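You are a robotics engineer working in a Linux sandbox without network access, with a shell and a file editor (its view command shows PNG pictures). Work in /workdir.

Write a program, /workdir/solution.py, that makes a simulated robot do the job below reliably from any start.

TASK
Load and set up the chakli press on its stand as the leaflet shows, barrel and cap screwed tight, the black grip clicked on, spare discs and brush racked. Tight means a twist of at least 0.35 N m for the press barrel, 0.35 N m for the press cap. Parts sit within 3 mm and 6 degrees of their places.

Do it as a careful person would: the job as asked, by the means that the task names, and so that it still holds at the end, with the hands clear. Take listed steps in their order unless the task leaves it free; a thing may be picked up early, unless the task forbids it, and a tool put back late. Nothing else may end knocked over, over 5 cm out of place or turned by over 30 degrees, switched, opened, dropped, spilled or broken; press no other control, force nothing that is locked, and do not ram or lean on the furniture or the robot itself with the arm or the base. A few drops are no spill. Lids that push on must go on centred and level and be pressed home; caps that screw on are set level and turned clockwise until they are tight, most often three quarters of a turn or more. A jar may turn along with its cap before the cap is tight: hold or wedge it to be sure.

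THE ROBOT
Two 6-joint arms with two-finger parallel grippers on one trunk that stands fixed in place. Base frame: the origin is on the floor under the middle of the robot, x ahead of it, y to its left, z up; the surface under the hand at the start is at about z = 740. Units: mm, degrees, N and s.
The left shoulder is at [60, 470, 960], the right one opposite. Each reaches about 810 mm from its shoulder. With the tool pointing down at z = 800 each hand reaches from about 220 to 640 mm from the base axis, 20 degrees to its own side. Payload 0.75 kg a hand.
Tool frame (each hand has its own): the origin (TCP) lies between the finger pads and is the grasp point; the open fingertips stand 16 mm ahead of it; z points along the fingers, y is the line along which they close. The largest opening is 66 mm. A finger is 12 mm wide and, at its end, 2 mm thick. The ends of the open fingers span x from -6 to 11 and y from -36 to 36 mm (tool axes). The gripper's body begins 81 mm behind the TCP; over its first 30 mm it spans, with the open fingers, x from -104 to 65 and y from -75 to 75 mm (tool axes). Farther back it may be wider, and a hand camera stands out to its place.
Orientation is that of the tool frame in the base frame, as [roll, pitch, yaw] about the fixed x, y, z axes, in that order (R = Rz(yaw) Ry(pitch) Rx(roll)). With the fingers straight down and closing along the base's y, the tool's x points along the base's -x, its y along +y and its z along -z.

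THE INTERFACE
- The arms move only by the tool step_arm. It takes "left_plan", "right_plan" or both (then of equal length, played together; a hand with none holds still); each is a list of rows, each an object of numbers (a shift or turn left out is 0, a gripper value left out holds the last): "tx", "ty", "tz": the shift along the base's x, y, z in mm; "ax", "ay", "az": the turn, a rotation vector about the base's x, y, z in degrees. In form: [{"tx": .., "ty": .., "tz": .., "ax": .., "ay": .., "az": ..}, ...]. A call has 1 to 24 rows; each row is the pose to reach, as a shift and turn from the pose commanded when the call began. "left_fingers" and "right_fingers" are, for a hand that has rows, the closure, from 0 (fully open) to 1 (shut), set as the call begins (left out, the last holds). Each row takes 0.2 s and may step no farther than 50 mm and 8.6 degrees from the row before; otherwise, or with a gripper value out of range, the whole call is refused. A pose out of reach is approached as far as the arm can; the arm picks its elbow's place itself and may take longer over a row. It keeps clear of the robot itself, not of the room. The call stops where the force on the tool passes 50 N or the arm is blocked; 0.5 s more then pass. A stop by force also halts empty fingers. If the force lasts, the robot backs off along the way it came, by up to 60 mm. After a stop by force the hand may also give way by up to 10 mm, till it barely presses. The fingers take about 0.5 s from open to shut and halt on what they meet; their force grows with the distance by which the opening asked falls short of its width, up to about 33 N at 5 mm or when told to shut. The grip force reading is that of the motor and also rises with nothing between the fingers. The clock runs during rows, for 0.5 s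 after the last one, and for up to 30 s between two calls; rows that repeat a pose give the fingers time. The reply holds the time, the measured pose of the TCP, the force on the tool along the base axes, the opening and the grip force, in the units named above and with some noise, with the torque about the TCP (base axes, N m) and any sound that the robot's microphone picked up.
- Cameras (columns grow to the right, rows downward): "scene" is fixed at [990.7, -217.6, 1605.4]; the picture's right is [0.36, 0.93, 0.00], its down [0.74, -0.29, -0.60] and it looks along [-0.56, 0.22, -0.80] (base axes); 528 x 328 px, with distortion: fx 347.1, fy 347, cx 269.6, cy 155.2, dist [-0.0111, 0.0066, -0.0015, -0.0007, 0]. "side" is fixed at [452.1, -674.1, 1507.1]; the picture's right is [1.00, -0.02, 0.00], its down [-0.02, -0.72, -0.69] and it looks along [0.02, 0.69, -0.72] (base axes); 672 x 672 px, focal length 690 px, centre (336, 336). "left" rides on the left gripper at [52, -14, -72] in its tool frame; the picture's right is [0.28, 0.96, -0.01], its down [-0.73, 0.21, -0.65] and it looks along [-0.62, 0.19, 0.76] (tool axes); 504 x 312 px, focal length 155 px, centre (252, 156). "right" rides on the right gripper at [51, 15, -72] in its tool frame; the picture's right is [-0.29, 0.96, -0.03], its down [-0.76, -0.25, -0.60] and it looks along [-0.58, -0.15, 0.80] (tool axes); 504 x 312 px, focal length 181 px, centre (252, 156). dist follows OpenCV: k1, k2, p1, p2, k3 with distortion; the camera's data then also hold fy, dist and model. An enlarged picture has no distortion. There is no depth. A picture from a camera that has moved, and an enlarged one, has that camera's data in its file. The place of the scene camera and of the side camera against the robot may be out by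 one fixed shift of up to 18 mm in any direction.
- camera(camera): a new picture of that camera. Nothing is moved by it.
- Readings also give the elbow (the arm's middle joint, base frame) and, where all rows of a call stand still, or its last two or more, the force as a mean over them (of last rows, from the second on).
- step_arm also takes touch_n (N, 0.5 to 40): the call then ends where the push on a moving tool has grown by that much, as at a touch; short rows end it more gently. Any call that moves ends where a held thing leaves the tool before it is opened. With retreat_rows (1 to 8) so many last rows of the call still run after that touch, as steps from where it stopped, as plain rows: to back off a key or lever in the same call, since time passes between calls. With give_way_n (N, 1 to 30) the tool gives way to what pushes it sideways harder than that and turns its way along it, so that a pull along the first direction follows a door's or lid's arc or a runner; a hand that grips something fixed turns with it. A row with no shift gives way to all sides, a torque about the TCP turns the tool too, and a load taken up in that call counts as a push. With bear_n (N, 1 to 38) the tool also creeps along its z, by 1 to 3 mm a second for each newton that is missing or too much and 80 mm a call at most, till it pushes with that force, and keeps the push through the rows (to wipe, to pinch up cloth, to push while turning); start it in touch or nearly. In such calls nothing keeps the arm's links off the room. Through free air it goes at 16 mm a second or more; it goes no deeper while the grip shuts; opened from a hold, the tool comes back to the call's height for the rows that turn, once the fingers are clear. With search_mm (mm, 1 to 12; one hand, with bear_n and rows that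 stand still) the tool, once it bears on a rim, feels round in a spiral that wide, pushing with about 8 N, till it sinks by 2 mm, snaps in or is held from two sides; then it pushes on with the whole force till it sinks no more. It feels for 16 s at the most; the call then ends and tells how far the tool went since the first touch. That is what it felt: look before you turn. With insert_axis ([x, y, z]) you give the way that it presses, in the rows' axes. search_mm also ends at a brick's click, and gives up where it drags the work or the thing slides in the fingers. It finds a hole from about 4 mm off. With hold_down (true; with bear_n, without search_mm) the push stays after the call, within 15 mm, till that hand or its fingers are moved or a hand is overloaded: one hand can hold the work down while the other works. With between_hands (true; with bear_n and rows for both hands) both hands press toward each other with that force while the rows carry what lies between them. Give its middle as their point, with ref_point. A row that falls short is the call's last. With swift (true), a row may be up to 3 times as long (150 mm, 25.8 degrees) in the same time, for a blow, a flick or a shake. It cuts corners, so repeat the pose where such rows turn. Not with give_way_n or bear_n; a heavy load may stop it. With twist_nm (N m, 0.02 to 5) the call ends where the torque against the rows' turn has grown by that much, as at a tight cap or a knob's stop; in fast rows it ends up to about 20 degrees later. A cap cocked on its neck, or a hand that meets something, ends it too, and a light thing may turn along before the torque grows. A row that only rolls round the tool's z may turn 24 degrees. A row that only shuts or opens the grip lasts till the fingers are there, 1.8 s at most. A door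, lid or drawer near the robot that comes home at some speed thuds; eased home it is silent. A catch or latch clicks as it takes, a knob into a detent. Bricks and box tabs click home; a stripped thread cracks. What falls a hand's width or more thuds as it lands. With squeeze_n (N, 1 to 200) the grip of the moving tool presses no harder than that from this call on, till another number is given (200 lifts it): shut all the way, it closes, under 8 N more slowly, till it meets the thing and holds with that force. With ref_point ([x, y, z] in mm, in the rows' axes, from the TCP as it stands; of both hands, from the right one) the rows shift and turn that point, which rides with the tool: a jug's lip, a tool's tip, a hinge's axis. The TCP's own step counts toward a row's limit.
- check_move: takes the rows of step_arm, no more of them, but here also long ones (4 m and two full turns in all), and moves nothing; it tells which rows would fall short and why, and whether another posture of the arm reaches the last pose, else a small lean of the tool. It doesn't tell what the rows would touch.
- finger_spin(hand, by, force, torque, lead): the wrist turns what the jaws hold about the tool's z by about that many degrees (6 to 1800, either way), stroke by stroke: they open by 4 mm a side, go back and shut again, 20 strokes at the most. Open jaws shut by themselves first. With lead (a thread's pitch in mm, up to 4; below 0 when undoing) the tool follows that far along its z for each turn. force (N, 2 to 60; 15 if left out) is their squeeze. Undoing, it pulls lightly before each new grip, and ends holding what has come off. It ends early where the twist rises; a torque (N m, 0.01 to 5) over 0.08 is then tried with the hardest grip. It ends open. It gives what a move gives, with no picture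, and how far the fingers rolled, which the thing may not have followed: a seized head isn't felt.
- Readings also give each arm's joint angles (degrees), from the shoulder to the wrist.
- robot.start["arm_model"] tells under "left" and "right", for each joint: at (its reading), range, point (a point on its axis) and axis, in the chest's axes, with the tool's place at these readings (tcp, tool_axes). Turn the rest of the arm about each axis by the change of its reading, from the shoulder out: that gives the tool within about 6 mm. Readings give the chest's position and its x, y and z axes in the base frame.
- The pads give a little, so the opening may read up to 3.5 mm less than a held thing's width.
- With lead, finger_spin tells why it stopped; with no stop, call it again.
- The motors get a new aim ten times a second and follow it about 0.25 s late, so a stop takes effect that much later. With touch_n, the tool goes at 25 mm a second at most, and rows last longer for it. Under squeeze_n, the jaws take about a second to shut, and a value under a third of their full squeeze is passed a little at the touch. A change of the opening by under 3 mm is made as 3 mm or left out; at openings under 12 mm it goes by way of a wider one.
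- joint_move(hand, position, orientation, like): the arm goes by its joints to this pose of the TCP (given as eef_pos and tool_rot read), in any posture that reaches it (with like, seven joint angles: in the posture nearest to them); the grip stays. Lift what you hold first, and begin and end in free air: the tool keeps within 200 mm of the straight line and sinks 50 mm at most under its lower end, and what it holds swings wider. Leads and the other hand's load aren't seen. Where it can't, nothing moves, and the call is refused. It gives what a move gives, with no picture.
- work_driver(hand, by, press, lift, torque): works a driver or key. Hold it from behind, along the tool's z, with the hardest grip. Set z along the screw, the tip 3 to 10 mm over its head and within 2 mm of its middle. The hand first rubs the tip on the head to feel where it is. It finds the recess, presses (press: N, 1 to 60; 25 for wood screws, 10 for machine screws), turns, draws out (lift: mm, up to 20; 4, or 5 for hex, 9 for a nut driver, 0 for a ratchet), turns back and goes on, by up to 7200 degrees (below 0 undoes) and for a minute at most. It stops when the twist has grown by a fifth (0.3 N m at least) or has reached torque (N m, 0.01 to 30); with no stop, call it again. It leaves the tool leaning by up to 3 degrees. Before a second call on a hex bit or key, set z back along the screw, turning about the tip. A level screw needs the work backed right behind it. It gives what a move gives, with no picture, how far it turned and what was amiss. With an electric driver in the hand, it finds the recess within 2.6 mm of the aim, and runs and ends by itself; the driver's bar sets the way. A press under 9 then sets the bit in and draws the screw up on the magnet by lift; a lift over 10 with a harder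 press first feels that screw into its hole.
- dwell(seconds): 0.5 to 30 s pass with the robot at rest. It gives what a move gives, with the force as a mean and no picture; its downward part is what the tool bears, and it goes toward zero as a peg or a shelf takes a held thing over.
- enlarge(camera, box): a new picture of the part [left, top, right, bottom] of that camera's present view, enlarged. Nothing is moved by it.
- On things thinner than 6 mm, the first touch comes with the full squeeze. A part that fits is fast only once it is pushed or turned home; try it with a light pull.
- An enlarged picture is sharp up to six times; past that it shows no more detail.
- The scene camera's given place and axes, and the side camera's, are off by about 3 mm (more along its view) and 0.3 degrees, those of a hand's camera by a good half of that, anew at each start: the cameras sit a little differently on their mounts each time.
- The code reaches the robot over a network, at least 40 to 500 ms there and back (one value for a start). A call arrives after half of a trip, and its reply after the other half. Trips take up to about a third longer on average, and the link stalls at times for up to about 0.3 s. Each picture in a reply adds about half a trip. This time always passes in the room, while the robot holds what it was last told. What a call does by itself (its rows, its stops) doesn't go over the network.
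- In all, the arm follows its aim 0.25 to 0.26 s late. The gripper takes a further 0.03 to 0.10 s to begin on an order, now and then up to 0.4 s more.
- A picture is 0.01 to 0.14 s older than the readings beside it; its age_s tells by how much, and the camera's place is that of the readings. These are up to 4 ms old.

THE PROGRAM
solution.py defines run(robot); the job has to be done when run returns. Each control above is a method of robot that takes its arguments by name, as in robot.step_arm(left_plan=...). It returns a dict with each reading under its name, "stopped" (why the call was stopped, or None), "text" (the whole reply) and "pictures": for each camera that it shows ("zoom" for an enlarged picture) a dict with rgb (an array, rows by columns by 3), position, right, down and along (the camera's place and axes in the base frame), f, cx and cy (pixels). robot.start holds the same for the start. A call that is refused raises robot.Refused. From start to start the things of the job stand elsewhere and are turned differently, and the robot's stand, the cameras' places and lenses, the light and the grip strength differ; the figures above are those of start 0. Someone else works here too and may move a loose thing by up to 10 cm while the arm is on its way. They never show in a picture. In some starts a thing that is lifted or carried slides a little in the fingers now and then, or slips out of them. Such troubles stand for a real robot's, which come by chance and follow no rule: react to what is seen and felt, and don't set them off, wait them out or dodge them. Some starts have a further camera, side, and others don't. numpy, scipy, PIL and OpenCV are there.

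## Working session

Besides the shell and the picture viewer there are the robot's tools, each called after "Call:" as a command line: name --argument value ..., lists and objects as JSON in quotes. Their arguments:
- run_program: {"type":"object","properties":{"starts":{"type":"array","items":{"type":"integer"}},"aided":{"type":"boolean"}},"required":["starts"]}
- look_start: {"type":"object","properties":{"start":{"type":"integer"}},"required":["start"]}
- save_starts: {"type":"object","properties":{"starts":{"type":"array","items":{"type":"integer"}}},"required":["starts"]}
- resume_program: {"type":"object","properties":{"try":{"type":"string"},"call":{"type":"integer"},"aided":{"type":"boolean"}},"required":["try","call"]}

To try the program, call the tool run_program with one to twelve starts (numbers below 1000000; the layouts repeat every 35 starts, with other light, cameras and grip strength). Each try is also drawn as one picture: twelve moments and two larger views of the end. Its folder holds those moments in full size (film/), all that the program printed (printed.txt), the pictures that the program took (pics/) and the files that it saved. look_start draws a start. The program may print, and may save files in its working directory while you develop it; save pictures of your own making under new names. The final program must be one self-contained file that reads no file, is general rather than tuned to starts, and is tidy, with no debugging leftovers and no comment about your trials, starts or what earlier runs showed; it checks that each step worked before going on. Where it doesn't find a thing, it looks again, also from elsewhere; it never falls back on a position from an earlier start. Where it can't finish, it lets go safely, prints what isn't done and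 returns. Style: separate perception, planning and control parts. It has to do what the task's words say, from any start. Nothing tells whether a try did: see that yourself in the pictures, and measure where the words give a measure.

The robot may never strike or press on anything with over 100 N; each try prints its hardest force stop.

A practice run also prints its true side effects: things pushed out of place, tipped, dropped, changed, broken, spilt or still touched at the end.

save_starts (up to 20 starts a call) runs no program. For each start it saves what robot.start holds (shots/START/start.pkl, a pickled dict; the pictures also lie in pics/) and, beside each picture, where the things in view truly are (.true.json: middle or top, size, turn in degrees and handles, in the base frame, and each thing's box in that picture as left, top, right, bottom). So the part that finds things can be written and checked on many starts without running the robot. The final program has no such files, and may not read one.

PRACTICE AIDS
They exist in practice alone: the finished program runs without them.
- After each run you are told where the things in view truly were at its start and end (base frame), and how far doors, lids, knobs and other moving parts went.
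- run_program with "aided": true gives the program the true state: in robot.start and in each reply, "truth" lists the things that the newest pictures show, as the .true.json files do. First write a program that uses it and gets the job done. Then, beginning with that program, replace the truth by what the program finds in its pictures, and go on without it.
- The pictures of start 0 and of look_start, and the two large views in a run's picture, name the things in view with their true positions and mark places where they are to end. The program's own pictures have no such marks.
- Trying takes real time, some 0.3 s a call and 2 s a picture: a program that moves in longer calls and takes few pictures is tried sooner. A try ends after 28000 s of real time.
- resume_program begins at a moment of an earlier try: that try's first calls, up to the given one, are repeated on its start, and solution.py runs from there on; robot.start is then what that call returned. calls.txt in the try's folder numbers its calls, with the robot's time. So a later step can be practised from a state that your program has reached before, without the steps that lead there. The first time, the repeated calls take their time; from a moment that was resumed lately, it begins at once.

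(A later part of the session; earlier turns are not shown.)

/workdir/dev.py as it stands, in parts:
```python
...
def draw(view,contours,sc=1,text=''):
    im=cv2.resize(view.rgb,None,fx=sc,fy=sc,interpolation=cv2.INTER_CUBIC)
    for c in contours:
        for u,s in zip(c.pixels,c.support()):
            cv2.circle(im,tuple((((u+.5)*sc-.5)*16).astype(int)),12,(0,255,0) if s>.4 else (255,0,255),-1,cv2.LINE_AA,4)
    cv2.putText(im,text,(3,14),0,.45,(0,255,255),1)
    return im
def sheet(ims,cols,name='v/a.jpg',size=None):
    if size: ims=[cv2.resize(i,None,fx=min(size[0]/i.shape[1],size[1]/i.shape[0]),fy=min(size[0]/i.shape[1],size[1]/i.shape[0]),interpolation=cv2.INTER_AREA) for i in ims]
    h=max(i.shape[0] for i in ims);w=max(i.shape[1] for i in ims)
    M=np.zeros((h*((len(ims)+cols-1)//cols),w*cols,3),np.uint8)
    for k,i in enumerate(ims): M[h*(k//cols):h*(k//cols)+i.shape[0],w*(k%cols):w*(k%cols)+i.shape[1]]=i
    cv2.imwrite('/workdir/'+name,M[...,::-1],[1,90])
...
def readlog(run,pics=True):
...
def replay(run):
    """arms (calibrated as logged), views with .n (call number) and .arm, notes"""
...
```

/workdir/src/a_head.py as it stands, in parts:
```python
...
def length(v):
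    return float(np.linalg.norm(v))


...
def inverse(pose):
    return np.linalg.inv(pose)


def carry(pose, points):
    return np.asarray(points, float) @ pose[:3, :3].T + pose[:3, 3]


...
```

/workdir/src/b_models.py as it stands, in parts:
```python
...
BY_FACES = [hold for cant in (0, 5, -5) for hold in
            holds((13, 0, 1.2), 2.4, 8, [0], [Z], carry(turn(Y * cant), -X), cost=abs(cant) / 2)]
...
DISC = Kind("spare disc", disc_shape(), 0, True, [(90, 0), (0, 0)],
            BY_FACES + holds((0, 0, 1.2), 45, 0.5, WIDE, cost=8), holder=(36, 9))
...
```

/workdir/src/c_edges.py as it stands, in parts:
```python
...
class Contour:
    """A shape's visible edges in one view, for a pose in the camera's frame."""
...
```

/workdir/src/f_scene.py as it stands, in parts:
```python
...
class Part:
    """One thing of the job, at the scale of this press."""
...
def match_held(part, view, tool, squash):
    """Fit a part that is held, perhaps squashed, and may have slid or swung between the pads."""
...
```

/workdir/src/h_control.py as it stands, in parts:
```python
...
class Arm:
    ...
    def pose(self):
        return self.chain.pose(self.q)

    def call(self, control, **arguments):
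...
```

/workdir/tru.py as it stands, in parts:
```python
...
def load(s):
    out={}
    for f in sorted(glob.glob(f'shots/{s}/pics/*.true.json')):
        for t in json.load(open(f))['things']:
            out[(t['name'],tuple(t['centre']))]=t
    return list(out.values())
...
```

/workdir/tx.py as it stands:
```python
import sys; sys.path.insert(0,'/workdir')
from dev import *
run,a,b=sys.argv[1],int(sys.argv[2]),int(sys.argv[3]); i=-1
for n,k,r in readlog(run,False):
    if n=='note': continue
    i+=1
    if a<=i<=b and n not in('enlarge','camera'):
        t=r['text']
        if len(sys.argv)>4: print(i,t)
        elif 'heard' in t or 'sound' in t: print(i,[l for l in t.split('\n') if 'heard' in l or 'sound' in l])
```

View /workdir/v/a.jpg

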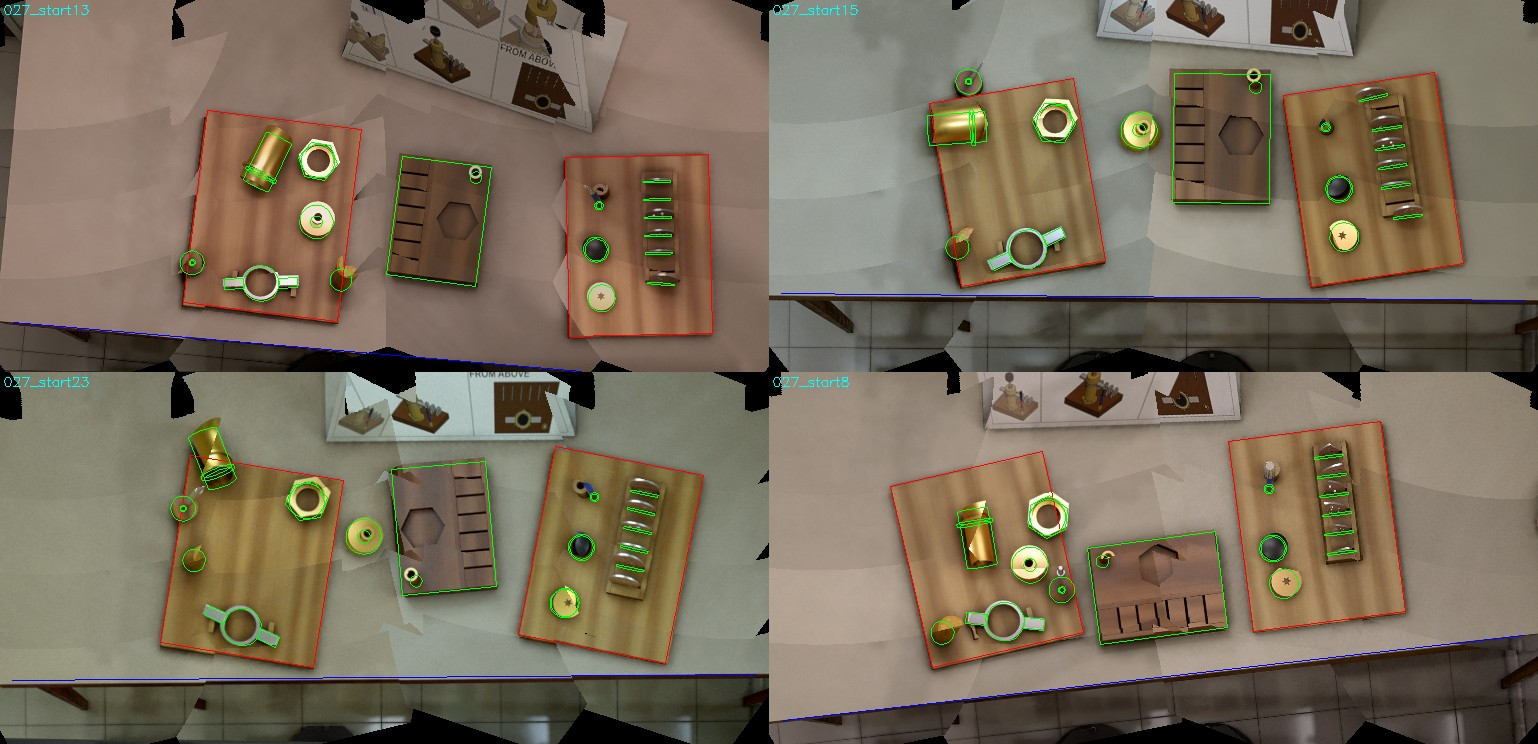

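```bash
cd /workdir && cat exp/p1.py; cat dev.py; cat tru.py; ls shots | tr '\n' ' '; ls exp | tr '\n' ' '; df -h /workdir | tail -1; du -sh runs
```

```text
import sys; sys.path.insert(0,'/workdir')
from dev import *
import time
exec(open('src/z_job.py').read())
for rn in ('013_start33','013_start12'):
    arms,views,N=replay(rn)
    _,stand,scale,_=N['cal'][0]
    sc=Scene(stand,scale); _,sc.boards,sc.edge,poses=N['scene'][0]
    for p,q in zip(sc.parts,poses): p.pose=q
    sc.note_holders()
    A=[arms['left'],arms['right']]
    for a in A: a.measured=a.chain.solve(parking(a))-a.offsets
    pl=Planner(sc,A)
    t=time.time(); mv,bl=pl.stand_shift(); print('shift',mv,[b.name for b in bl],time.time()-t)
    t=time.time(); c=pl.clearing(sc.part(GRIP),mv); print('clearing',c.cost,c.stopover[:3,3],time.time()-t)
    sc.move_stand(shift(mv)@sc.stand.pose)
    axis=carry(sc.stand.pose,POCKET*scale)
    for k,z in ((RING,0),(BARREL,8),(WING,78.2),(CAP,84.5),(PLUNGER,66.2),(GRIP,141)):
        p=sc.part(k); p.pose=shift(axis+Z*z*scale)@turn(Z*heading(sc.stand.pose[:,0])); p.mounted=True
    t=time.time(); cost,h,pinch,pr,press=pl.brace(axis+Z*(112.5*scale+3),axis+Z*168*scale)
    print('brace',cost,h.name,h.chain.solve(pinch),pinch[:3,2],pr.chain.solve(press),time.time()-t)
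    for a in A:
        t=time.time(); v=pl.vantages(a,sc.part(CAP).centre); print('vant',[a.chain.solve(x).round() for x in v],time.time()-t)
    a=A[0]; p=sc.part(BRUSH); m=pl.move(p,sc.stand.pose@shift(SOCKET*scale)); a=m.arm
    print('brush',m.cost,m.arm.name,m.hold.spot,m.stopover)
    a.load,a.hold,a.grasp=p,m.hold,m.grasp
    t=time.time(); r=pl.resting_place(a); print('rest',r[:3,3],time.time()-t)
import os
os.environ['OPENBLAS_NUM_THREADS']='1'
import glob,pickle,json,time
for _f in sorted(glob.glob('/workdir/src/[a-y]_*.py')): exec(compile(open(_f).read(),_f,'exec'))
np.set_printoptions(precision=2,suppress=True,linewidth=170)
from scipy.spatial.transform import Rotation as Rot
def rpose(r,h):
    P=shift(r[h+'_eef_pos']); P[:3,:3]=Rot.from_euler('xyz',r[h+'_tool_rot'],degrees=True).as_matrix(); return P
def draw(view,contours,sc=1,text=''):
    im=cv2.resize(view.rgb,None,fx=sc,fy=sc,interpolation=cv2.INTER_CUBIC)
    for c in contours:
        for u,s in zip(c.pixels,c.support()):
            cv2.circle(im,tuple((((u+.5)*sc-.5)*16).astype(int)),12,(0,255,0) if s>.4 else (255,0,255),-1,cv2.LINE_AA,4)
    cv2.putText(im,text,(3,14),0,.45,(0,255,255),1)
    return im
def sheet(ims,cols,name='v/a.jpg',size=None):
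    if size: ims=[cv2.resize(i,None,fx=min(size[0]/i.shape[1],size[1]/i.shape[0]),fy=min(size[0]/i.shape[1],size[1]/i.shape[0]),interpolation=cv2.INTER_AREA) for i in ims]
    h=max(i.shape[0] for i in ims);w=max(i.shape[1] for i in ims)
    M=np.zeros((h*((len(ims)+cols-1)//cols),w*cols,3),np.uint8)
    for k,i in enumerate(ims): M[h*(k//cols):h*(k//cols)+i.shape[0],w*(k%cols):w*(k%cols)+i.shape[1]]=i
    cv2.imwrite('/workdir/'+name,M[...,::-1],[1,90])
def S(s): return np.diag([s,s,s,1.])
def note(*a): pass
def say(*a): print(*[round(float(x),2) if isinstance(x,(float,np.floating)) else x for x in a])
def show(*a): pass
def readlog(run,pics=True):
    if not os.path.isdir(run): run=glob.glob(f'/workdir/runs/{run}')[0]
    f=open(run+'/log.pkl','rb')
    while True:
        try: n,k,r=pickle.load(f)
        except Exception: return
        if n!='note' and pics:
            for p in (r.get('pictures') or {}).values(): p['rgb']=cv2.imdecode(np.frombuffer(p['rgb'],np.uint8),1)
        yield n,k,r
def plot(series,title='',size=(480,330),lines=False,xl=None,yl=None):
    im=np.full((size[1],size[0],3),255,np.uint8); A=np.vstack([np.c_[x,y] for x,y in series]); lo,hi=A.min(0),A.max(0)
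    if xl: lo[0],hi[0]=xl
    if yl: lo[1],hi[1]=yl
    f=lambda p:(np.array([30,size[1]-18])+(np.array(p)-lo)/(hi-lo+1e-9)*[size[0]-40,-size[1]+30]).astype(int)
    for a in (0,1):
        r=(hi[a]-lo[a])/5+1e-9; st=10**np.floor(np.log10(r)); st*=5 if r/st>5 else 2 if r/st>2 else 1
        for t in np.arange(np.ceil(lo[a]/st),hi[a]/st)*st:
            p,q=lo.copy(),hi.copy(); p[a]=q[a]=t; cv2.line(im,f(p),f(q),(220,220,220) if abs(t)>1e-9 else (120,120,120)); cv2.putText(im,f'{t:.3g}',f(p)+([-8,13] if a==0 else [-29,3]),0,.33,(0,0,0))
    for (x,y),c in zip(series,itertools.cycle([(220,0,0),(0,0,220),(0,160,0),(200,120,0),(160,0,160),(0,160,160)])):
        P=f(np.c_[x,y])
        for p in P: cv2.circle(im,p,1,c,-1)
        if lines: cv2.polylines(im,[P.astype(np.int32)],False,c)
    cv2.putText(im,title,(40,14),0,.45,(0,0,0)); return im
class Stub: pass
def views009(run):
    V=[];tag=None
    for n,k,r in readlog(run):
        if n=='start': rb=Stub(); rb.start=r; A={h:Arm(rb,h) for h in('left','right')}
        if n=='note' and k!='lag': tag=k
        if n!='note' and 'left_eef_pos' in r: last=r
        if n=='enlarge':
            a=A[k['camera']]; a.read(last); v=View(r['pictures']['zoom']); v.arm=a; v.joints=a.measured; v.gap=a.gap; v.tag=tag; V.append(v)
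    return A,V,rb.start
def seat(v):
    a=v.arm; v.pose=a.chain.pose(v.joints+a.offsets)@a.mount; v.blockers=[(fingers_shape(round(v.gap)),inverse(a.mount),1.0)]; return v
def cal009(s):
    A,V,st=views009(f'009_start{s}'); stand,scale,c=pickle.load(open(f'/workdir/runs/009_start{s}/cal.pkl','rb'))
    for h,a in A.items(): a.offsets,a.mount=c[h]
    return A,[seat(v) for v in V],stand,scale
S009=[1,2,8,10,13,15,17,19,21,22,25,32]

def replay(run):
    """arms (calibrated as logged), views with .n (call number) and .arm, notes"""
    V=[];N={};i=-1
    for n,k,r in readlog(run):
        if n=='note': N.setdefault(k,[]).append((i,*r)); continue
        i+=1
        if n=='start': rb=Stub(); rb.start=r; A={h:Arm(rb,h) for h in('left','right')}; N['start']=r
        if 'left_eef_pos' in r: last=r
        if n=='enlarge' and k['camera'] in A:
            a=A[k['camera']]; a.read(last); v=View(r['pictures']['zoom']); v.arm=a; v.joints=a.measured; v.gap=a.gap; v.n=i; v.truth=r.get('truth'); V.append(v)
    for h,a in A.items(): a.offsets,a.mount=N['cal'][0][3][h]
    return A,[v.arm.seat(v) for v in V],N
import json,glob,sys,pickle,os
import numpy as np
def load(s):
    out={}
    for f in sorted(glob.glob(f'shots/{s}/pics/*.true.json')):
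        for t in json.load(open(f))['things']:
            out[(t['name'],tuple(t['centre']))]=t
    return list(out.values())
if __name__=='__main__':
    S=sorted(int(x) for x in os.listdir('shots'))
    names=sorted({t['name'] for s in S for t in load(s)})
    print(names)
    for n in sys.argv[1:]:
        print(n)
        for s in S:
            for t in load(s):
                if t['name']==n: print(s,*[int(v) for v in t['centre']],'|',*[int(v) for v in t['size']],'|',t['yaw'],t['tilt'],t['foot_top_z'])
0 1 10 11 12 13 14 15 17 18 19 2 20 21 22 23 24 25 26 27 28 29 3 30 31 32 33 34 35 36 37 38 4 5 6 7 8 9 base.py e1.py e2.py e3.py e4.py e5.py e6.py e7.py e8.py f1.py f2.py f3.py f4.py f5.py f6.py f7.py g1.py g2.py g3.py g4.py geo.py h1.py h2.py h2b.py h2c.py h3.py k1.py k2.py nd.py p1.py standfits.pkl standfits2.pkl /dev/vda        252G  3.8G   78G   5% /
2.2G	runs
```

```bash
cd /workdir && python - <<'E'
from tru import load
import json
for t in load(15): print({k:(v if not isinstance(v,list) else [round(x) for x in v] if v and not isinstance(v[0],(list,dict)) else v) for k,v in t.items() if k not in('box',)})
E
cat exp/h3.py
```

```text
{'name': 'press stand', 'centre': [555, -115, 756], 'size': [208, 156, 48], 'yaw': -1.0, 'tilt': 0, 'foot_top_z': [732, 780]}
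{'name': 'steel press disc', 'centre': [427, -414, 767], 'size': [47, 47, 2], 'yaw': 97.0, 'tilt': 90, 'foot_top_z': [741, 794]}
{'name': 'steel press disc', 'centre': [476, -394, 768], 'size': [47, 47, 2], 'yaw': 98.0, 'tilt': 90, 'foot_top_z': [742, 793]}
{'name': 'steel press disc', 'centre': [506, -390, 768], 'size': [47, 47, 2], 'yaw': 98.0, 'tilt': 90, 'foot_top_z': [742, 793]}
{'name': 'steel press disc', 'centre': [537, -386, 768], 'size': [47, 47, 2], 'yaw': 98.0, 'tilt': 90, 'foot_top_z': [742, 793]}
{'name': 'steel press disc', 'centre': [568, -381, 768], 'size': [47, 47, 2], 'yaw': 98.0, 'tilt': 90, 'foot_top_z': [742, 793]}
{'name': 'steel press disc', 'centre': [618, -360, 767], 'size': [47, 47, 2], 'yaw': 103.0, 'tilt': 90, 'foot_top_z': [741, 794]}
{'name': 'six sided press ring', 'centre': [583, 154, 754], 'size': [60, 70, 19], 'yaw': -3.0, 'tilt': 0, 'foot_top_z': [744, 763]}
{'name': 'brass star disc', 'centre': [394, -311, 755], 'size': [47, 47, 2], 'yaw': 107.0, 'tilt': 0, 'foot_top_z': [754, 756]}
{'name': 'dough roll', 'centre': [382, 312, 774], 'size': [37, 37, 60], 'yaw': 62.0, 'tilt': 0, 'foot_top_z': [744, 805]}
{'name': 'press plunger', 'centre': [650, 292, 777], 'size': [41, 41, 91], 'yaw': 3.0, 'tilt': 0, 'foot_top_z': [732, 823]}
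{'name': 'steel wing grip', 'centre': [379, 199, 756], 'size': [129, 62, 6], 'yaw': 114.0, 'tilt': 0, 'foot_top_z': [753, 759]}
{'name': 'blue disc brush', 'centre': [570, -284, 788], 'size': [15, 15, 88], 'yaw': -69.0, 'tilt': 0, 'foot_top_z': [744, 833]}
{'name': 'press barrel', 'centre': [574, 311, 772], 'size': [58, 58, 91], 'yaw': 94.0, 'tilt': 86, 'foot_top_z': [740, 804]}
{'name': 'press cap', 'centre': [568, 18, 746], 'size': [58, 58, 29], 'yaw': -82.0, 'tilt': 0, 'foot_top_z': [732, 761]}
{'name': 'black palm grip', 'centre': [471, -303, 758], 'size': [44, 44, 28], 'yaw': 108.0, 'tilt': 0, 'foot_top_z': [744, 772]}
import sys; sys.path.insert(0,'/workdir')
from dev import *
names=['ring','star','barrel','dough','plunger','wing','press cap','palm','brush']
for rn in sys.argv[1:]:
    for n,k,r in readlog(rn,False):
        if n=='start': T=r['truth']
        if k=='cal': scale=r[1]
        if k=='scene':
            print(rn,*[f"{nm}{(carry(P,Part(kd,scale).middle)-[t for t in T if nm in t['name']][0]['centre']).round(1)}" for nm,kd,P in zip(names,[RING, STAR, BARREL, DOUGH, PLUNGER, WING, CAP, GRIP, BRUSH],r[2][6:])]); break
```

```bash
cd /workdir && cat > th.py <<'E'
"""th.py RUN name call... : true centre of the nearest thing of that name in the tool frame of the arm that looked"""
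import sys; from dev import *
arms,views,N=replay(sys.argv[1])
for v in views:
    if str(v.n) in sys.argv[3:]:
        tool=v.arm.chain.pose(v.joints+v.arm.offsets)
        T=[t for t in v.truth or [] if sys.argv[2] in t['name']]
        t=min(T,key=lambda t:length(tool[:3,3]-t['centre']))
        print(v.n,carry(inverse(tool),t['centre']),t['yaw'],t['tilt'],'tool z',tool[:3,2],'y',tool[:3,1])
E
python th.py 027_start13 "steel press disc" 216 233 250; python th.py 027_start32 "steel press disc" 175; grep -l "left the tool" runs/*/log.txt; for r in runs/027*; do grep -h "held spare" $r/log.txt | sed -E 's/^\[[^]]*\]//' | awk -v r=${r#*start} '{print r,$0}' | tr -s ' ' | cut -c1-90 | head -3; done
```

```text
216 [ 3.55  3.06 22.11] -95.0 86 tool z [-0.17 -0.48 -0.86] y [-0.98  0.2   0.08]
233 [ 3.96  2.96 21.83] 80.0 94 tool z [-0.17 -0.47 -0.87] y [-0.98  0.2   0.08]
250 [ 1.77  2.6  21.2 ] -95.0 86 tool z [-0.17 -0.48 -0.86] y [-0.98  0.2   0.07]
175 [ 0.5  -0.13 22.86] 173.0 86 tool z [ 0.65  0.01 -0.76] y [-0.06 -1.   -0.07]
runs/011_start33/log.txt
runs/026_start33/log.txt
runs/027_start25/log.txt
1 held spare disc 0.88 90 1.4 [ 0.41 0.13 -0.24] [-0.09 -0. -0.01]
1 held spare disc 0.87 94 1.4 [ 0.3 0.1 -0.52] [-0.08 -0. -0.02]
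1 held spare disc 0.89 94 1.4 [ 0.44 0.08 -0.74] [-0.07 -0. -0.03]
10 held spare disc 0.87 94 1.1 [-0.12 0.2 -0.45] [-0.26 -0. -0.66]
10 held spare disc 0.75 90 1.1 [-0.31 -0.19 -0.5 ] [ 0.32 -0. 0.96]
10 held spare disc 0.62 100 1.1 [1.56 0.04 0.11] [ 1.92 -0.85 -1.34]
13 held spare disc 0.74 90 1.1 [-0.39 0.36 -0.11] [-0.55 -0. -0.68]
13 held spare disc 0.85 88 1.1 [ 1.39 0.35 -6.46] [-5.06 36.35 0.98]
13 held spare disc 0.85 88 1.1 [ 1.09 0.33 -6.57] [-5.22 24.28 0.63]
15 held spare disc 0.81 88 1.2 [-0.07 0.12 -0.78] [-0.2 -0. 0.03]
15 held spare disc 0.79 88 1.2 [ 0.39 0.04 -0.75] [-0.19 -0. 0.2 ]
15 held spare disc 0.89 92 1.2 [ 0.1 0.11 -0.89] [-0.22 -0. 0.07]
17 held spare disc 0.88 100 1.1 [ 0.21 0.1 -0.11] [ 0.07 -0. 0.35]
17 held spare disc 0.79 96 1.1 [0.26 0.25 0.14] [-0.14 -0. -0.18]
17 held spare disc 0.86 96 1.1 [ 0.11 0.11 -0.33] [-0.11 -0. 0.11]
2 held spare disc 0.84 96 1.3 [-0.08 0.17 -0.21] [-0.16 -0. -0.47]
2 held spare disc 0.82 92 1.3 [-0.25 -0.02 -0.66] [-0.2 0. -0.13]
2 held spare disc 0.86 92 1.3 [ 0.15 0.01 -0.56] [-0.08 -0. -0.1 ]
22 held spare disc 0.79 92 1.2 [ 0.02 0.02 -0.25] [ 0.05 -0. 0.05]
22 held spare disc 0.82 94 1.2 [-0.22 0.06 -0.19] [-0.11 0. 0.13]
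22 held spare disc 0.82 86 1.2 [ 0.15 0.11 -0.27] [-0.12 -0. 0.14]
25 held spare disc 0.89 96 1.2 [ 0.07 -0.04 -0.84] [-0.17 -0. -0.14]
25 held spare disc 0.88 92 1.2 [0.04 0.45 0.93] [-0.07 -0. -0.03]
25 held spare disc 0.9 92 1.2 [-0.01 -0.03 -0.02] [ 0.11 -0. 0.01]
32 held spare disc 0.42 108 1.4 [1.39 0.17 0.98] [1.81 0.12 0.2 ]
8 held spare disc 0.79 94 1.2 [ 0.8 0.27 -0.18] [-0.44 -0. -0.48]
8 held spare disc 0.73 96 1.2 [1.51 0.41 0.29] [-1.37 -0. 0.39]
8 held spare disc 0.74 96 1.2 [ 0.39 -0.3 -0.9 ] [1.29 0.11 0.25]
9 held spare disc 0.61 92 1.4 [-0.07 0.05 -0.84] [ 0.03 -0. -0.05]
9 held spare disc 0.79 94 1.4 [-0.47 -0.19 -0.79] [-0.16 0. 0.17]
9 held spare disc 0.79 94 1.4 [ 0.19 0.05 -0.81] [-0.17 -0. -0.13]
```

```bash
cd /workdir && cat > exp/t1.py <<'E'
import sys; sys.path.insert(0,'/workdir')
from dev import *
ims=[]
for rn,ns in (('027_start13',(163,216)),('027_start32',(175,))):
    arms,views,N=replay(rn); scale=N['cal'][0][2]
    for v in views:
        if v.n in ns or v.n-1 in ns and v.gap<2 and False:
            p=Part(DISC,scale); tool=v.arm.chain.pose(v.joints+v.arm.offsets)
            p.pose=tool@inverse(BY_FACES[0].tool(scale))
            c=Contour(v,p.shape,inverse(v.pose)@p.pose)
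            f=match_held(p,v,tool,1); print(v.n,scale,f.score,carry(inverse(tool)@f.pose,p.middle),carry(inverse(tool)@p.pose,p.middle), v.f,v.centre)
            ims.append(draw(v,[c],1,str(v.n)))
sheet(ims,3)
for h in BY_FACES: print(carry(inverse(h.tool(1)),[0,0,1.2]))
E
python exp/t1.py; ./lg 027_start13 153 200 | grep "held\|closed"
```

```text
216 0.964779894917211 0.8556252352472266 [ 4.61  0.03 20.09] [ 4.    0.   20.54] 448.2 [251.5 291.1]
175 1.0578504439024796 0.7236298451910235 [ 3.13  0.27 21.74] [ 4.    0.   21.75] 484.2 [281.2 257.4]
[ 4.  0. 21.]
[ 4.   -1.13 20.95]
[ 4.    1.13 20.95]
161 closed spare disc gap 1.1 of 2.32 [-0.3 0.0 0.1 -0.1 0.0 -0.2]
164 held spare disc 0.74 90 1.1 [-0.3 0.3 -0.1] [-0.5 -0. -0.6]
179 closed spare disc gap 1.1 of 2.32 [0.0 -0.8 0.5 0.2 0.2 -0.1]
182 held spare disc 0.85 88 1.1 [1.3 0.3 -6.4] [-5.0 36.3 0.9]
182 MISHAP the spare disc cannot be set down as it is held
196 closed spare disc gap 1.1 of 2.32 [-0.0 1.3 -0.3 -0.0 0. -0.1]
199 held spare disc 0.85 88 1.1 [1.0 0.3 -6.5] [-5.2 24.2 0.6]
199 MISHAP the spare disc cannot be set down as it is held
```

View /workdir/v/a.jpg

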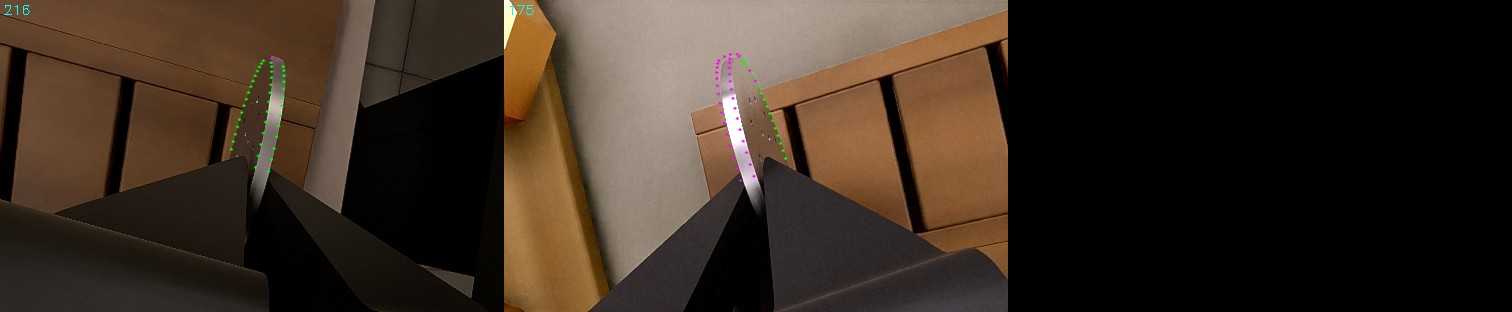

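```bash
cd /workdir && sed -i 's/BY_FACES\[0\].tool/BY_FACES[1].tool/; s/ims.append(draw(v,\[c\]/ims.append(draw(v,[Contour(v,p.shape,inverse(v.pose)@f.pose)]/' exp/t1.py && python exp/t1.py; ./lg 027_start13 169 190
```

```text
216 0.964779894917211 0.8512656593961235 [ 5.69 -0.8  14.17] [ 4.   -1.09 20.49] 448.2 [251.5 291.1]
175 1.0578504439024796 0.6649229482318856 [ 1.64 -0.57 26.87] [ 4.  -1.2 21.7] 484.2 [281.2 257.4]
[ 4.  0. 21.]
[ 4.   -1.13 20.95]
[ 4.    1.13 20.95]
169 STEP spare disc 6.89 left [13. 0. 1.2] [-1. 0. 0.0] False [62. 43. 75. -6. 60. -35.]
174 see spare disc 0.78 192 [2.8 0.6 0.3] [0.1 0.5 -1.0]
176 see spare disc 0.79 164 [-0.5 -0.1 -0.3] [0.0 0.2 -0.1]
176 see spare disc 0.8 360 [-0.28 -0.0 -0.1] [0.0 0.2 -0.0]
177 settle [-0.41 -0.1 0.6 0.0 -0.0 0.0]
179 closed spare disc gap 1.1 of 2.32 [0.0 -0.8 0.5 0.2 0.2 -0.1]
182 held spare disc 0.85 88 1.1 [1.3 0.3 -6.4] [-5.0 36.3 0.9]
182 MISHAP the spare disc cannot be set down as it is held
184 down [3.46 -1.9 5.8] [-0.6 -0.6 -0.4]
188 STEP spare disc 6.9 left [13. 0. 1.2] [-1. 0. 0.09] False [41. 33. 95. -4. 47. -46.]
```

```bash
cd /workdir && ./rs 027; ./lg 027_start8 | grep -v "settle\|twist\|press " | tail -22 | cut -c1-170
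```

```text
1: d1 d1 d1 d5! d4! d4! d0 d1 d1 d1 rin1 sta0 bar1! dou2 plu1 win4 cap2 bla1 bru1
10: d0 d1 d1 d1 d1 d1 d1 rin2 sta0 bar1 dou1 plu1 win1 cap2 bla1 bru1
13: d0 d0! d0! d0! d0! d0! d0 d0!
15: d1 d1 d1 d1 d1 d1 rin0
17: d1 d1 d1 d1 d1 d1 rin1 sta0 bar0
2: d1 d1 d1 d4! d1 d1 d1 rin1 sta0 bar1 dou1 plu1 win1 cap2 bla1 bru1
22: d1 d1 d1 d1 d1 d1 rin2 sta0 bar12 dou1
23: d0
25: d1 d4! d1 d1 d1 d1 d4! d4! d1 rin0! rin2 sta0 bar0
32: d0! d0 d0
8: d1 d2 d1 d1 d1 d19 rin3 sta0 bar1 dou0! dou1 plu0! plu7
9: d1 d1 d1 d1 d1 d1 rin1 sta0 bar1 dou1 plu1 win5! win4! win2 cap2 bla1 bru1
753 rim 0 [0.52 -0.6 -0.7] [-0.8 -0.5 -0.2]
754 rim 0 [0.49 -0.5 -0.5] [-0.8 -0.4 -0.2]
756 held plunger 0.66 460 9.1 [0.3 -0. -0.2] [-0.2 0.6 0.1]
757 rim 1 [0.26 -0.8 2.3] [-0.7 -0.4 -0.2]
758 rim 1 [-0.25 -1.2 -0.3] [-1.0 -0.5 -0.2]
760 rim 2 [-1.6 -0.92 -0.6] [-0.7 -0.3 -0.4]
761 rim 2 [-1.67 -1.2 -0.4] [-0.8 -0.3 -0.0]
765 held plunger 0.64 460 9.1 [0.0 -0.0 -0.0] [0.0 0.5 -0.0]
766 rim 3 [-0.73 -1.4 2.3] [-0.9 -0.7 -0.]
767 rim 3 [-0.54 -1.2 -0.3] [-0.8 -0.7 0.0]
771 rim 4 [1.26 0.5 -0.3] [-0.4 -0.2 -0.4]
772 rim 4 [0.54 0.5 -0.3] [-0.6 -0.3 -0.1]
776 held plunger 0.64 465 9.1 [0.0 -0.0 -0.0] [0.1 -0.0 -0.0]
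777 rim 5 [0.26 0.2 -0.3] [-0.4 -0.5 -0.0]
778 rim 5 [-0.57 0.4 -0.4] [-0.5 -0.2 -0.1]
780 held plunger 0.65 467 9.1 [0.0 0.0 0.0] [-0.0 -0.0 0.0]
781 see stand 0.85 [32] [-3.0 0.1 -0.0 -0.2]
783 see stand 0.62 [356] [-1.8 0.4 -0.6 -0.1]
785 see barrel 0.7 247 [-2.27 -0.4 0.] [0. -0. -0.0]
789 rim 0 [1.54 0.1 -4.1] [-0.0 -0.0 -0.1]
790 down [0.66 0.5 -1.1] [-0.0 0.1 -0.3]
874 END mem 207
```

```bash
cd /workdir && ./lg 027_start8 690 753| grep -v "twist\|press " | cut -c1-150; tail -3 runs/027_start8/log.txt;  cat runs/027_start8/printed.txt | head -5; ./ovs 027_start8 749 750 781 785 r797 f11 2>&1 | tail -1; ls runs/027_start8/ov | tail -14
```

```text
690 settle [0.9 -0.04 1.4 -0.0 0.0 0.1]
692 closed barrel gap 49.0 of 49.29 [0.7 0.3 -1.2 0.0 0.0 0.3]
694 STOPPED step_arm stopped in row 3 (right hand): the torque grew by the amount asked; the commanded pose is now the measured one
704 stroke barrel 9.52 -0.05
708 resync False [-0.74 -0.0 -2.1 -0.1 0.1 -0.0]
710 see stand 0.72 [222] [1.0 -0.3 -0.3 0.2]
710 STEP plunger 1.01 left [0. 0. 62.] [0.4 0. -0.9] False [49. 32. 97. -31. 43. 80.]
716 see plunger 0.72 527 [-0.2 -0.0 0.5] [-0.2 0.3 -0.0]
718 see plunger 0.71 527 [-0.0 -0.0 -0.1] [-0.3 0.3 -0.]
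718 see plunger 0.71 1055 [-0.1 -0.0 0.0] [-0.2 0.3 0.0]
719 settle [2.09 1.4 5.7 -0.1 -0.9 0.0]
721 settle [1.77 -0.6 4.3 0.0 -1.0 -0.0]
724 settle [1.99 1.4 4.9 -0.0 -0.9 -0.0]
727 settle [2.63 0.5 4.0 -0.0 -1.0 0.2]
729 settle [1.85 -1.2 5.3 -0.6 -0.8 0.2]
731 MISHAP the fingers did not get round the part
731 STEP plunger 1.01 left [0. 0. 62.] [0.4 0. -0.9] False [49. 31. 97. -31. 44. 80.]
733 see plunger 0.71 527 [0.3 0.0 -0.2] [-0.2 0.2 0.]
735 see plunger 0.69 527 [-0.1 -0.0 0.2] [-0.3 0.3 -0.0]
735 see plunger 0.7 1055 [-0.17 -0.0 0.2] [-0.2 0.2 0.0]
736 settle [0.66 0.8 5. -0.1 -0.6 -0.0]
739 settle [1.01 0.4 3.5 -0.3 -0.5 0.4]
742 closed plunger gap 9.1 of 10.27 [-1.5 0.4 -2.3 0.0 -0.3 -0.0]
744 held plunger 0.62 465 9.1 [-0.1 0.2 -0.3] [-0.2 0.6 0.1]
745 see stand 0.85 [38] [-0.3 -0.1 -0. -0.2]
747 see stand 0.74 [282] [2.1 -0.1 0.9 -0.0]
749 see barrel 0.41 335 [-2.3 -0.4 0.] [0. -0. -0.]
750 settle [0.91 1.2 1.8 -0.5 -0.3 -0.1]
752 settle [1.17 0.8 3.6 -0.6 -0.3 -0.1]
753 rim 0 [0.52 -0.6 -0.7] [-0.8 -0.5 -0.2]
[789 1498s cpu41]    rim 0 [ 1.54  0.12 -4.1 ] [-0.06 -0.03 -0.14]
[790 1501s cpu41]    down [ 0.66  0.58 -1.11] [-0.09  0.12 -0.32]
[874 1640s cpu56] END mem 207
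Stopped, because not found: plunger. Not done: plunger, wing grip, cap, black grip, brush.
IndexError: list index out of range
0718_plunger.jpg
0733_plunger.jpg
0735_plunger.jpg
0744_held.jpg
0745_stand.jpg
0747_stand.jpg
0749_barrel.jpg
0756_held.jpg
0765_held.jpg
0776_held.jpg
0780_held.jpg
0781_stand.jpg
0783_stand.jpg
0785_barrel.jpg
```

```bash
cd /workdir && ./ovs 027_start8 745 747 749 781 783 785; python tx.py 027_start8 790 800 | cut -c1-220 | head -20;  ./lg 027_start8 | grep "stand shift\|stand now\|STEP\|MISH" | cut -c1-160
```

```text
117 stand shift [-50. -20. -0.] [] 60.13 14.4
134 stand now [45.91 15.5 -1.3 0. 0. -0.9]
134 stand shift [-40. -30. -0.] [] 52.36 11.17
149 stand now [35.28 26.9 1.1 0. 0. -0.6]
149 stand shift [-40. -20. -0.] [] 45.86 11.64
163 stand now [35.3 15.68 -0.0 0. 0. -1.0]
163 stand shift [-30. -20. -0.] [] 38.78 11.98
177 stand now [26.71 16.4 -0.2 0. 0. -0.8]
177 stand shift [-30. 0. -0.] [] 33.82 17.12
192 stand now [24.26 -2.8 0.3 0. 0. -0.4]
192 stand shift [-20. -10. -0.] [] 28.28 13.39
208 stand now [15.73 5.8 -0.2 0. 0. -0.8]
208 STEP spare disc 0.61 right [13. 0. 1.2] [-1. 0. 0.] False [-17. 34. 94. -13. 51. 88.]
233 STEP spare disc 1.31 right [13. 0. 1.2] [-1. 0. 0.] False [-21. 40. 83. 0. 58. 76.]
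260 STEP spare disc 1.69 right [13. 0. 1.2] [-1. 0. 0.] False [-20. 45. 72. -0. 63. 77.]
283 STEP spare disc 1.45 right [13. 0. 1.2] [-1. 0. 0.] False [-19. 51. 60. -0. 69. 78.]
306 STEP spare disc 2.76 right [13. 0. 1.2] [-1. 0. 0.] False [-11. 58. 50. -21. 72. 92.]
331 STEP spare disc 6.02 right [13. 0. 1.2] [-1. 0. 0.0] False [-10. 62. 42. -21. 71. -88.]
440 STEP ring 2.05 left [0. 0. 14.] [0. -0.2 -0.9] False [34. 48. 72. -11. 47. 36.]
475 STEP star disc 1.26 right [0. 0. 1.2] [0.1 0. -0.9] False [-37. 35. 97. 9. 43. -58.]
503 STEP barrel 5.31 left [0. 0. 34.] [-0.8 0. -0.5] False [18. 56. 58. 12. 89. -155.]
620 STEP dough 2.22 left [0. 0. 48.] [-0.3 0. -0.9] False [23. 27. 108. 1. 65. 2.]
638 MISHAP the fingers did not get round the part
638 STEP dough 2.22 left [0. 0. 48.] [-0.3 0. -0.9] False [23. 27. 108. 1. 65. 2.]
710 STEP plunger 1.01 left [0. 0. 62.] [0.4 0. -0.9] False [49. 32. 97. -31. 43. 80.]
731 MISHAP the fingers did not get round the part
731 STEP plunger 1.01 left [0. 0. 62.] [0.4 0. -0.9] False [49. 31. 97. -31. 44. 80.]
```

View /workdir/v/a.jpg

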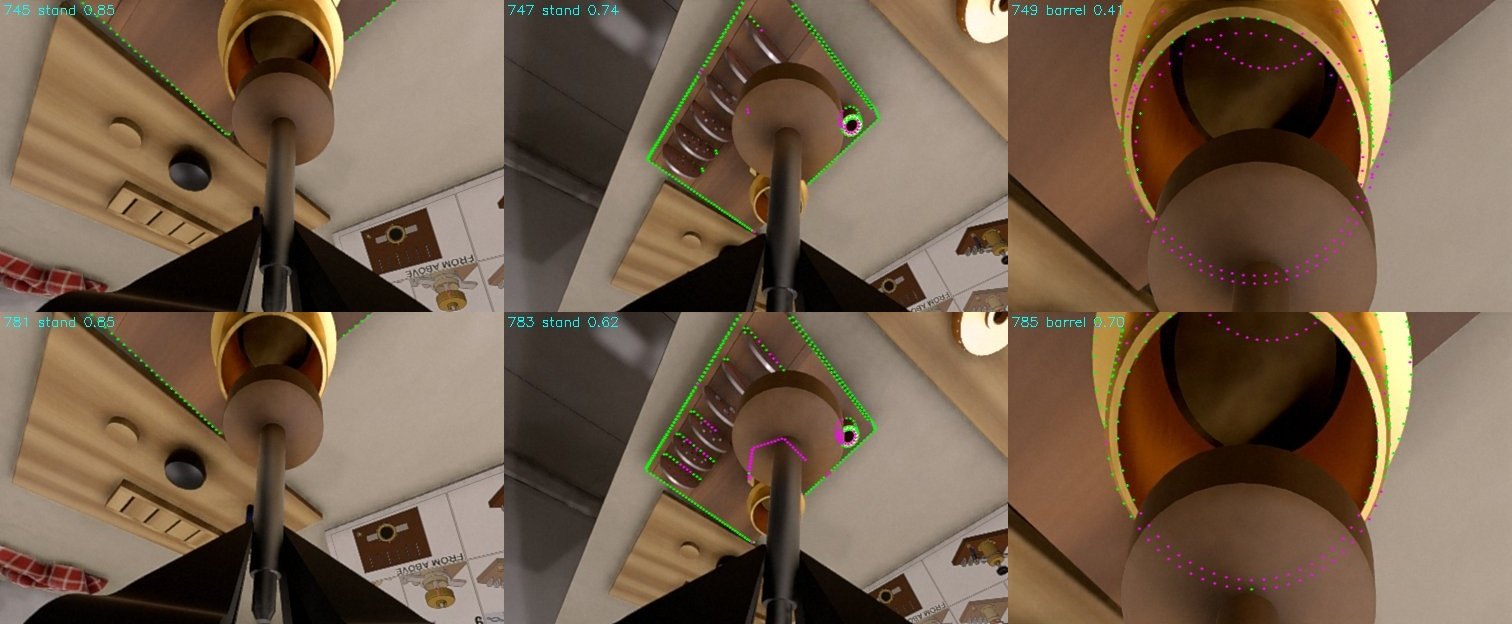

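```bash
cd /workdir && cat > tl.py <<'E'
"""tl.py RUN arm a b : tracking error per call"""
import sys; from dev import *
i=-1;a,b=map(int,sys.argv[3:5])
for n,k,r in readlog(sys.argv[1],False):
    if n!='note':
        i+=1
        if n=='joint_move' and k['hand']==sys.argv[2] and a<=i<=b: print(i,'jump')
        continue
    if k=='lag' and r[0]==sys.argv[2] and a<=i<=b:
        _,q,d,lag,goal,dq,sp,learn=r
        print(i,q.round().astype(int),'err',(q-goal).round(1),'lag',lag.round(1),d.astype(int),int(learn))
E
python tl.py 027_start8 left 560 632 | cut -c1-150; python tx.py 027_start8 622 624 all | cut -c1-300 | head
```

```text
624 [23 22 99  1 80  3] err [-0.1  1.4 -0.8 -0.1  0.6  0.1] lag [ 0.3 -1.7  0.1  0.1 -0.3  0. ] [ 1  1 -1  1  1  1] 1
626 [ 23  25 104   1  72   2] err [ 0.1  1.1 -0.7 -0.   0.5  0. ] lag [ 0.  -1.5  0.7  0.1 -0.6 -0.1] [ 1  1  1  1 -1 -1] 1
628 [ 23  26 107   1  68   3] err [ 0.1  1.  -0.4  0.   0.1  0.2] lag [-0.2 -1.4  0.4  0.  -0.2 -0.3] [-1  1  1  1 -1 -1] 1
629 [ 23  28 107   1  66   2] err [ 0.2  1.5 -0.7 -0.   0.6  0.1] lag [-0.2 -1.9  0.7  0.  -0.7 -0.2] [-1  1  1  1 -1 -1] 1
630 [ 23  28 107   1  66   2] err [ 0.1  1.5 -0.8 -0.   0.7  0. ] lag [-0.2 -3.2  0.8  0.  -0.8 -0.1] [-1 -1  1  1 -1 -1] 1
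631 [ 23  26 107   1  68   3] err [ 0.1  1.2 -0.4  0.1  0.4  0.1] lag [-0.2 -2.9  0.4 -0.1 -0.2 -0.2] [-1 -1  1  1  1 -1] 1
632 [ 23  28 107   1  66   3] err [ 0.1  1.3 -0.8  0.   0.4  0.2] lag [-0.2 -1.7  0.8 -0.1 -0.5 -0.3] [-1  1  1 -1 -1 -1] 1
622 clock: 1200.4
left_eef_pos: [343.4, 568.3, 1002.8]
left_tool_rot: [-178.2, 0.0, -157.2]
left_ft_force: [0.8, -0.2, 0.0]
left_ft_torque: [-0.05, 0.15, -0.04]
left_finger_gap: 57.6
left_grasp_force: 0.0
left_joint angles: [-20.4, -10.1, 0.0, 112.2, 1.8, 77.7, 2.0]
left_elbow: [66.0, 472.1, 1265.9]
right_eef_pos: [336.2, -571.0, 1000.9]
```

```bash
cd /workdir && python tl.py 027_start8 left 440 530 | cut -c1-150
```

```text
441 [ 35  38  74 -10  54  36] err [-0.  -0.3  0.3 -0.1 -0.1  0.1] lag [-0.  -0.2 -0.3 -0.  -0.2  0. ] [-1  1  1 -1 -1  1] 1
443 [ 35  43  74 -11  49  36] err [ 0.1 -0.3  0.5 -0.1 -0.2  0.1] lag [-0.2 -0.2 -1.2 -0.1 -0.   0. ] [-1  1 -1 -1 -1  1] 1
445 [ 35  47  72 -11  48  36] err [ 0.1 -0.2  0.2  0.   0.1  0.1] lag [-0.2 -0.3 -0.9 -0.2 -0.3 -0.1] [-1  1 -1 -1 -1 -1] 1
446 [ 35  46  72 -11  49  36] err [ 0.   0.1 -0.2 -0.   0.2 -0.1] lag [-0.1 -2.4 -0.6 -0.1 -0.1  0. ] [-1 -1 -1  1  1 -1] 1
447 [ 35  47  72 -11  48  36] err [ 0.1  0.2 -0.3  0.1  0.2 -0.2] lag [-0.2 -0.6  0.2 -0.2 -0.5  0.3] [-1  1  1 -1 -1  1] 1
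448 [ 35  48  72 -11  47  36] err [ 0.1 -0.  -0.1  0.2  0.3 -0.4] lag [-0.2 -0.4  0.1 -0.3 -0.5  0.5] [-1  1  1 -1 -1  1] 1
450 [53 56 51  2 58 -6] err [ 0.1  0.2  0.9  0.1 -0.5  0. ] lag [ 0.  -0.7 -0.9 -0.1  0.2 -0.1] [ 1  1  1  1 -1 -1] 1
453 [53 56 52  2 56 -6] err [ 0.   0.   0.6  0.3 -0.3 -0.2] lag [ 0.1 -0.5 -0.6 -0.3  0.   0.3] [ 1  1  1 -1 -1  1] 1
454 [53 56 51  1 57 -5] err [ 0.1  0.2 -0.1  0.1  0.2  0.1] lag [ 0.  -2.7 -0.7 -0.1 -0.2  0. ] [ 1 -1 -1 -1  1  1] 1
455 [53 56 52  1 56 -5] err [ 0.1 -0.1  0.4  0.   0.   0.1] lag [-0.2 -0.4 -0.5 -0.1 -0.3 -0.2] [-1  1  1 -1 -1 -1] 1
456 [53 57 51  1 56 -6] err [ 0.1 -0.3 -0.1  0.1  0.2 -0.1] lag [-0.1 -0.2 -0.6 -0.1 -0.4  0. ] [-1  1 -1 -1 -1 -1] 0
457 [53 57 52  2 55 -6] err [-0.  -0.5 -0.   0.4 -0.5 -0. ] lag [-0.  -0.  -0.1 -0.4  0.2  0.1] [-1  1  1 -1 -1  1] 0
458 [53 56 52  1 56 -5] err [-0.  -0.3  0.8 -0.2 -0.6  0.1] lag [ 0.2 -2.3 -1.6  0.1  0.6 -0. ] [ 1 -1 -1 -1  1  1] 1
459 [53 56 52  1 56 -5] err [ 0.1  0.   0.6 -0.2 -0.5  0.1] lag [ 0.  -2.5 -1.4  0.2  0.6 -0.2] [ 1 -1 -1  1  1 -1] 1
460 [53 56 52  1 56 -5] err [ 0.1 -0.1  0.3 -0.2 -0.1  0.1] lag [-0.2 -0.5 -1.1  0.2 -0.2 -0.2] [-1  1 -1  1 -1 -1] 1
462 [53 57 51  1 56 -6] err [ 0.1 -0.1 -0.5 -0.1  0.1  0. ] lag [-0.2 -0.4 -0.3  0.1 -0.4 -0.1] [-1  1 -1  1 -1 -1] 0
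463 [53 57 51  1 55 -5] err [ 0.  -0.3 -0.6  0.1  0.1  0.2] lag [-0.1 -0.2  0.5 -0.1 -0.4 -0.2] [-1  1  1  1 -1 -1] 0
464 [53 57 51  1 57 -6] err [ 0.   0.1 -0.   0.1 -0.1 -0. ] lag [-0.1 -2.6 -0.8 -0.1  0.3 -0. ] [-1 -1 -1 -1  1 -1] 1
465 [53 57 52  1 55 -6] err [ 0.  -0.5  1.   0.1 -0.8 -0.3] lag [-0.1 -0.1 -1.1 -0.1  0.6  0.2] [-1  1  1 -1 -1 -1] 0
466 [53 57 51  1 55 -6] err [-0.  -0.2 -0.   0.2  0.1  0. ] lag [ 0.2 -0.1 -0.7 -0.2  0.1  0.1] [ 1  1 -1 -1  1  1] 0
469 [53 55 51  1 58 -5] err [-0.  -0.1 -0.2 -0.2  0.2  0.1] lag [ 0.  -2.4 -0.7  0.1 -0.  -0. ] [ 0 -1 -1 -1  1  1] 1
470 [52 47 56  2 62 -6] err [-0.1 -0.3  0.5  0.2 -0.  -0.1] lag [-0.  -2.1 -0.6 -0.2  0.2  0.1] [-1 -1  1  1  1 -1] 1
471 [55 51 47 -9 70 37] err [-0.1 -0.4  0.6 -0.1 -0.2 -0.3] lag [ 0.2 -0.1 -1.5 -0.1  0.4  0.5] [ 1  1 -1 -1  1  1] 1
474 [ 49  47  46   7  74 -33] err [ 0.1 -0.4 -0.3 -0.2  0.4  0.2] lag [-0.2 -2.  -0.6  0.2 -0.2 -0.2] [-1 -1 -1  1  1 -1] 1
477 [-20 -10 112   0  78   0] err [-0.2  0.1 -0.7 -0.   0.8 -0.3] lag [ 0.1 -1.2  0.6 -0.  -0.6  0.4] [-1 -1  1 -1  1  1] 1
478 jump
507 [  17   55   45   11  104 -153] err [-0.1 -0.4  0.9 -0.1 -0.3  0.1] lag [ 0.2 -0.1 -1.6  0.3  0.6 -0.2] [ 1  1 -1  1  1 -1] 1
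509 [  18   55   53   12   95 -154] err [-0.  -0.   0.1  0.  -0.2  0.2] lag [ 0.2 -0.4 -0.2  0.1  0.1 -0.2] [ 1  1  1  1 -1 -1] 1
511 [  19   54   58   12   91 -154] err [-0.1 -0.2  0.1 -0.  -0.2  0.1] lag [ 0.2 -2.1 -0.2  0.2  0.2 -0.2] [ 1 -1  1  1 -1 -1] 1
512 [  19   56   58   12   90 -155] err [ 0.  -0.1 -0.3 -0.1 -0.1 -0.1] lag [ 0.1 -0.4 -0.5  0.2  0.1  0. ] [ 1  1 -1  1 -1 -1] 1
513 [  19   56   58   12   90 -155] err [ 0.   0.   0.   0.1  0.  -0. ] lag [-0.1 -0.4 -0.1  0.1  0.3  0.2] [-1  1  1  1  1  1] 1
516 [37 57 64 70 60 70] err [-0.1  0.4 -0.2 -0.7  0.3  0.6] lag [ 0.2 -0.8 -0.6  1.2 -0.3 -0.7] [ 1  1 -1  1 -1 -1] 1
520 [37 58 64 72 59 68] err [ 0.   0.4  0.   0.1 -0.1 -0.1] lag [ 0.1 -0.8 -0.1  0.6  0.1  0.1] [ 1  1  1  1 -1 -1] 1
521 [37 59 64 73 59 67] err [-0.   0.1  0.3 -0.1 -0.2 -0.1] lag [-0.1 -0.6 -1.   0.7  0.2  0. ] [-1  1 -1  1 -1 -1] 0
522 [37 59 64 73 59 67] err [-0.  -0.5  0.3  0.2  0.1  0.1] lag [-0.   0.3 -0.9  0.1 -0.2 -0.2] [-1  1 -1  1 -1 -1] 0
525 [37 56 65 72 60 69] err [-0.   0.  -0.1  0.2 -0.1  0.2] lag [ 0.1 -2.3 -0.   0.2  0.4 -0.1] [ 0 -1  1 -1  1  1] 1
526 [31 49 72 70 65 68] err [-0.2  0.1 -0.3  0.1  0.5 -0. ] lag [ 0.1 -0.5  0.2  0.6 -0.5 -0.1] [-1  1  1  1 -1 -1] 1
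527 [51 50 40  2 76 -9] err [-0.1  0.2 -0.7  0.2  0.7 -0. ] lag [ 0.2 -0.7 -0.2 -0.2 -0.6 -0. ] [ 1  1 -1 -1  1 -1] 1
530 [56 45 43 -8 81 37] err [-0.  -0.2  0.3 -0.   0.3 -0.3] lag [ 0.2 -2.1 -0.4 -0.2 -0.2  0.4] [ 1 -1  1 -1  1  1] 1
```

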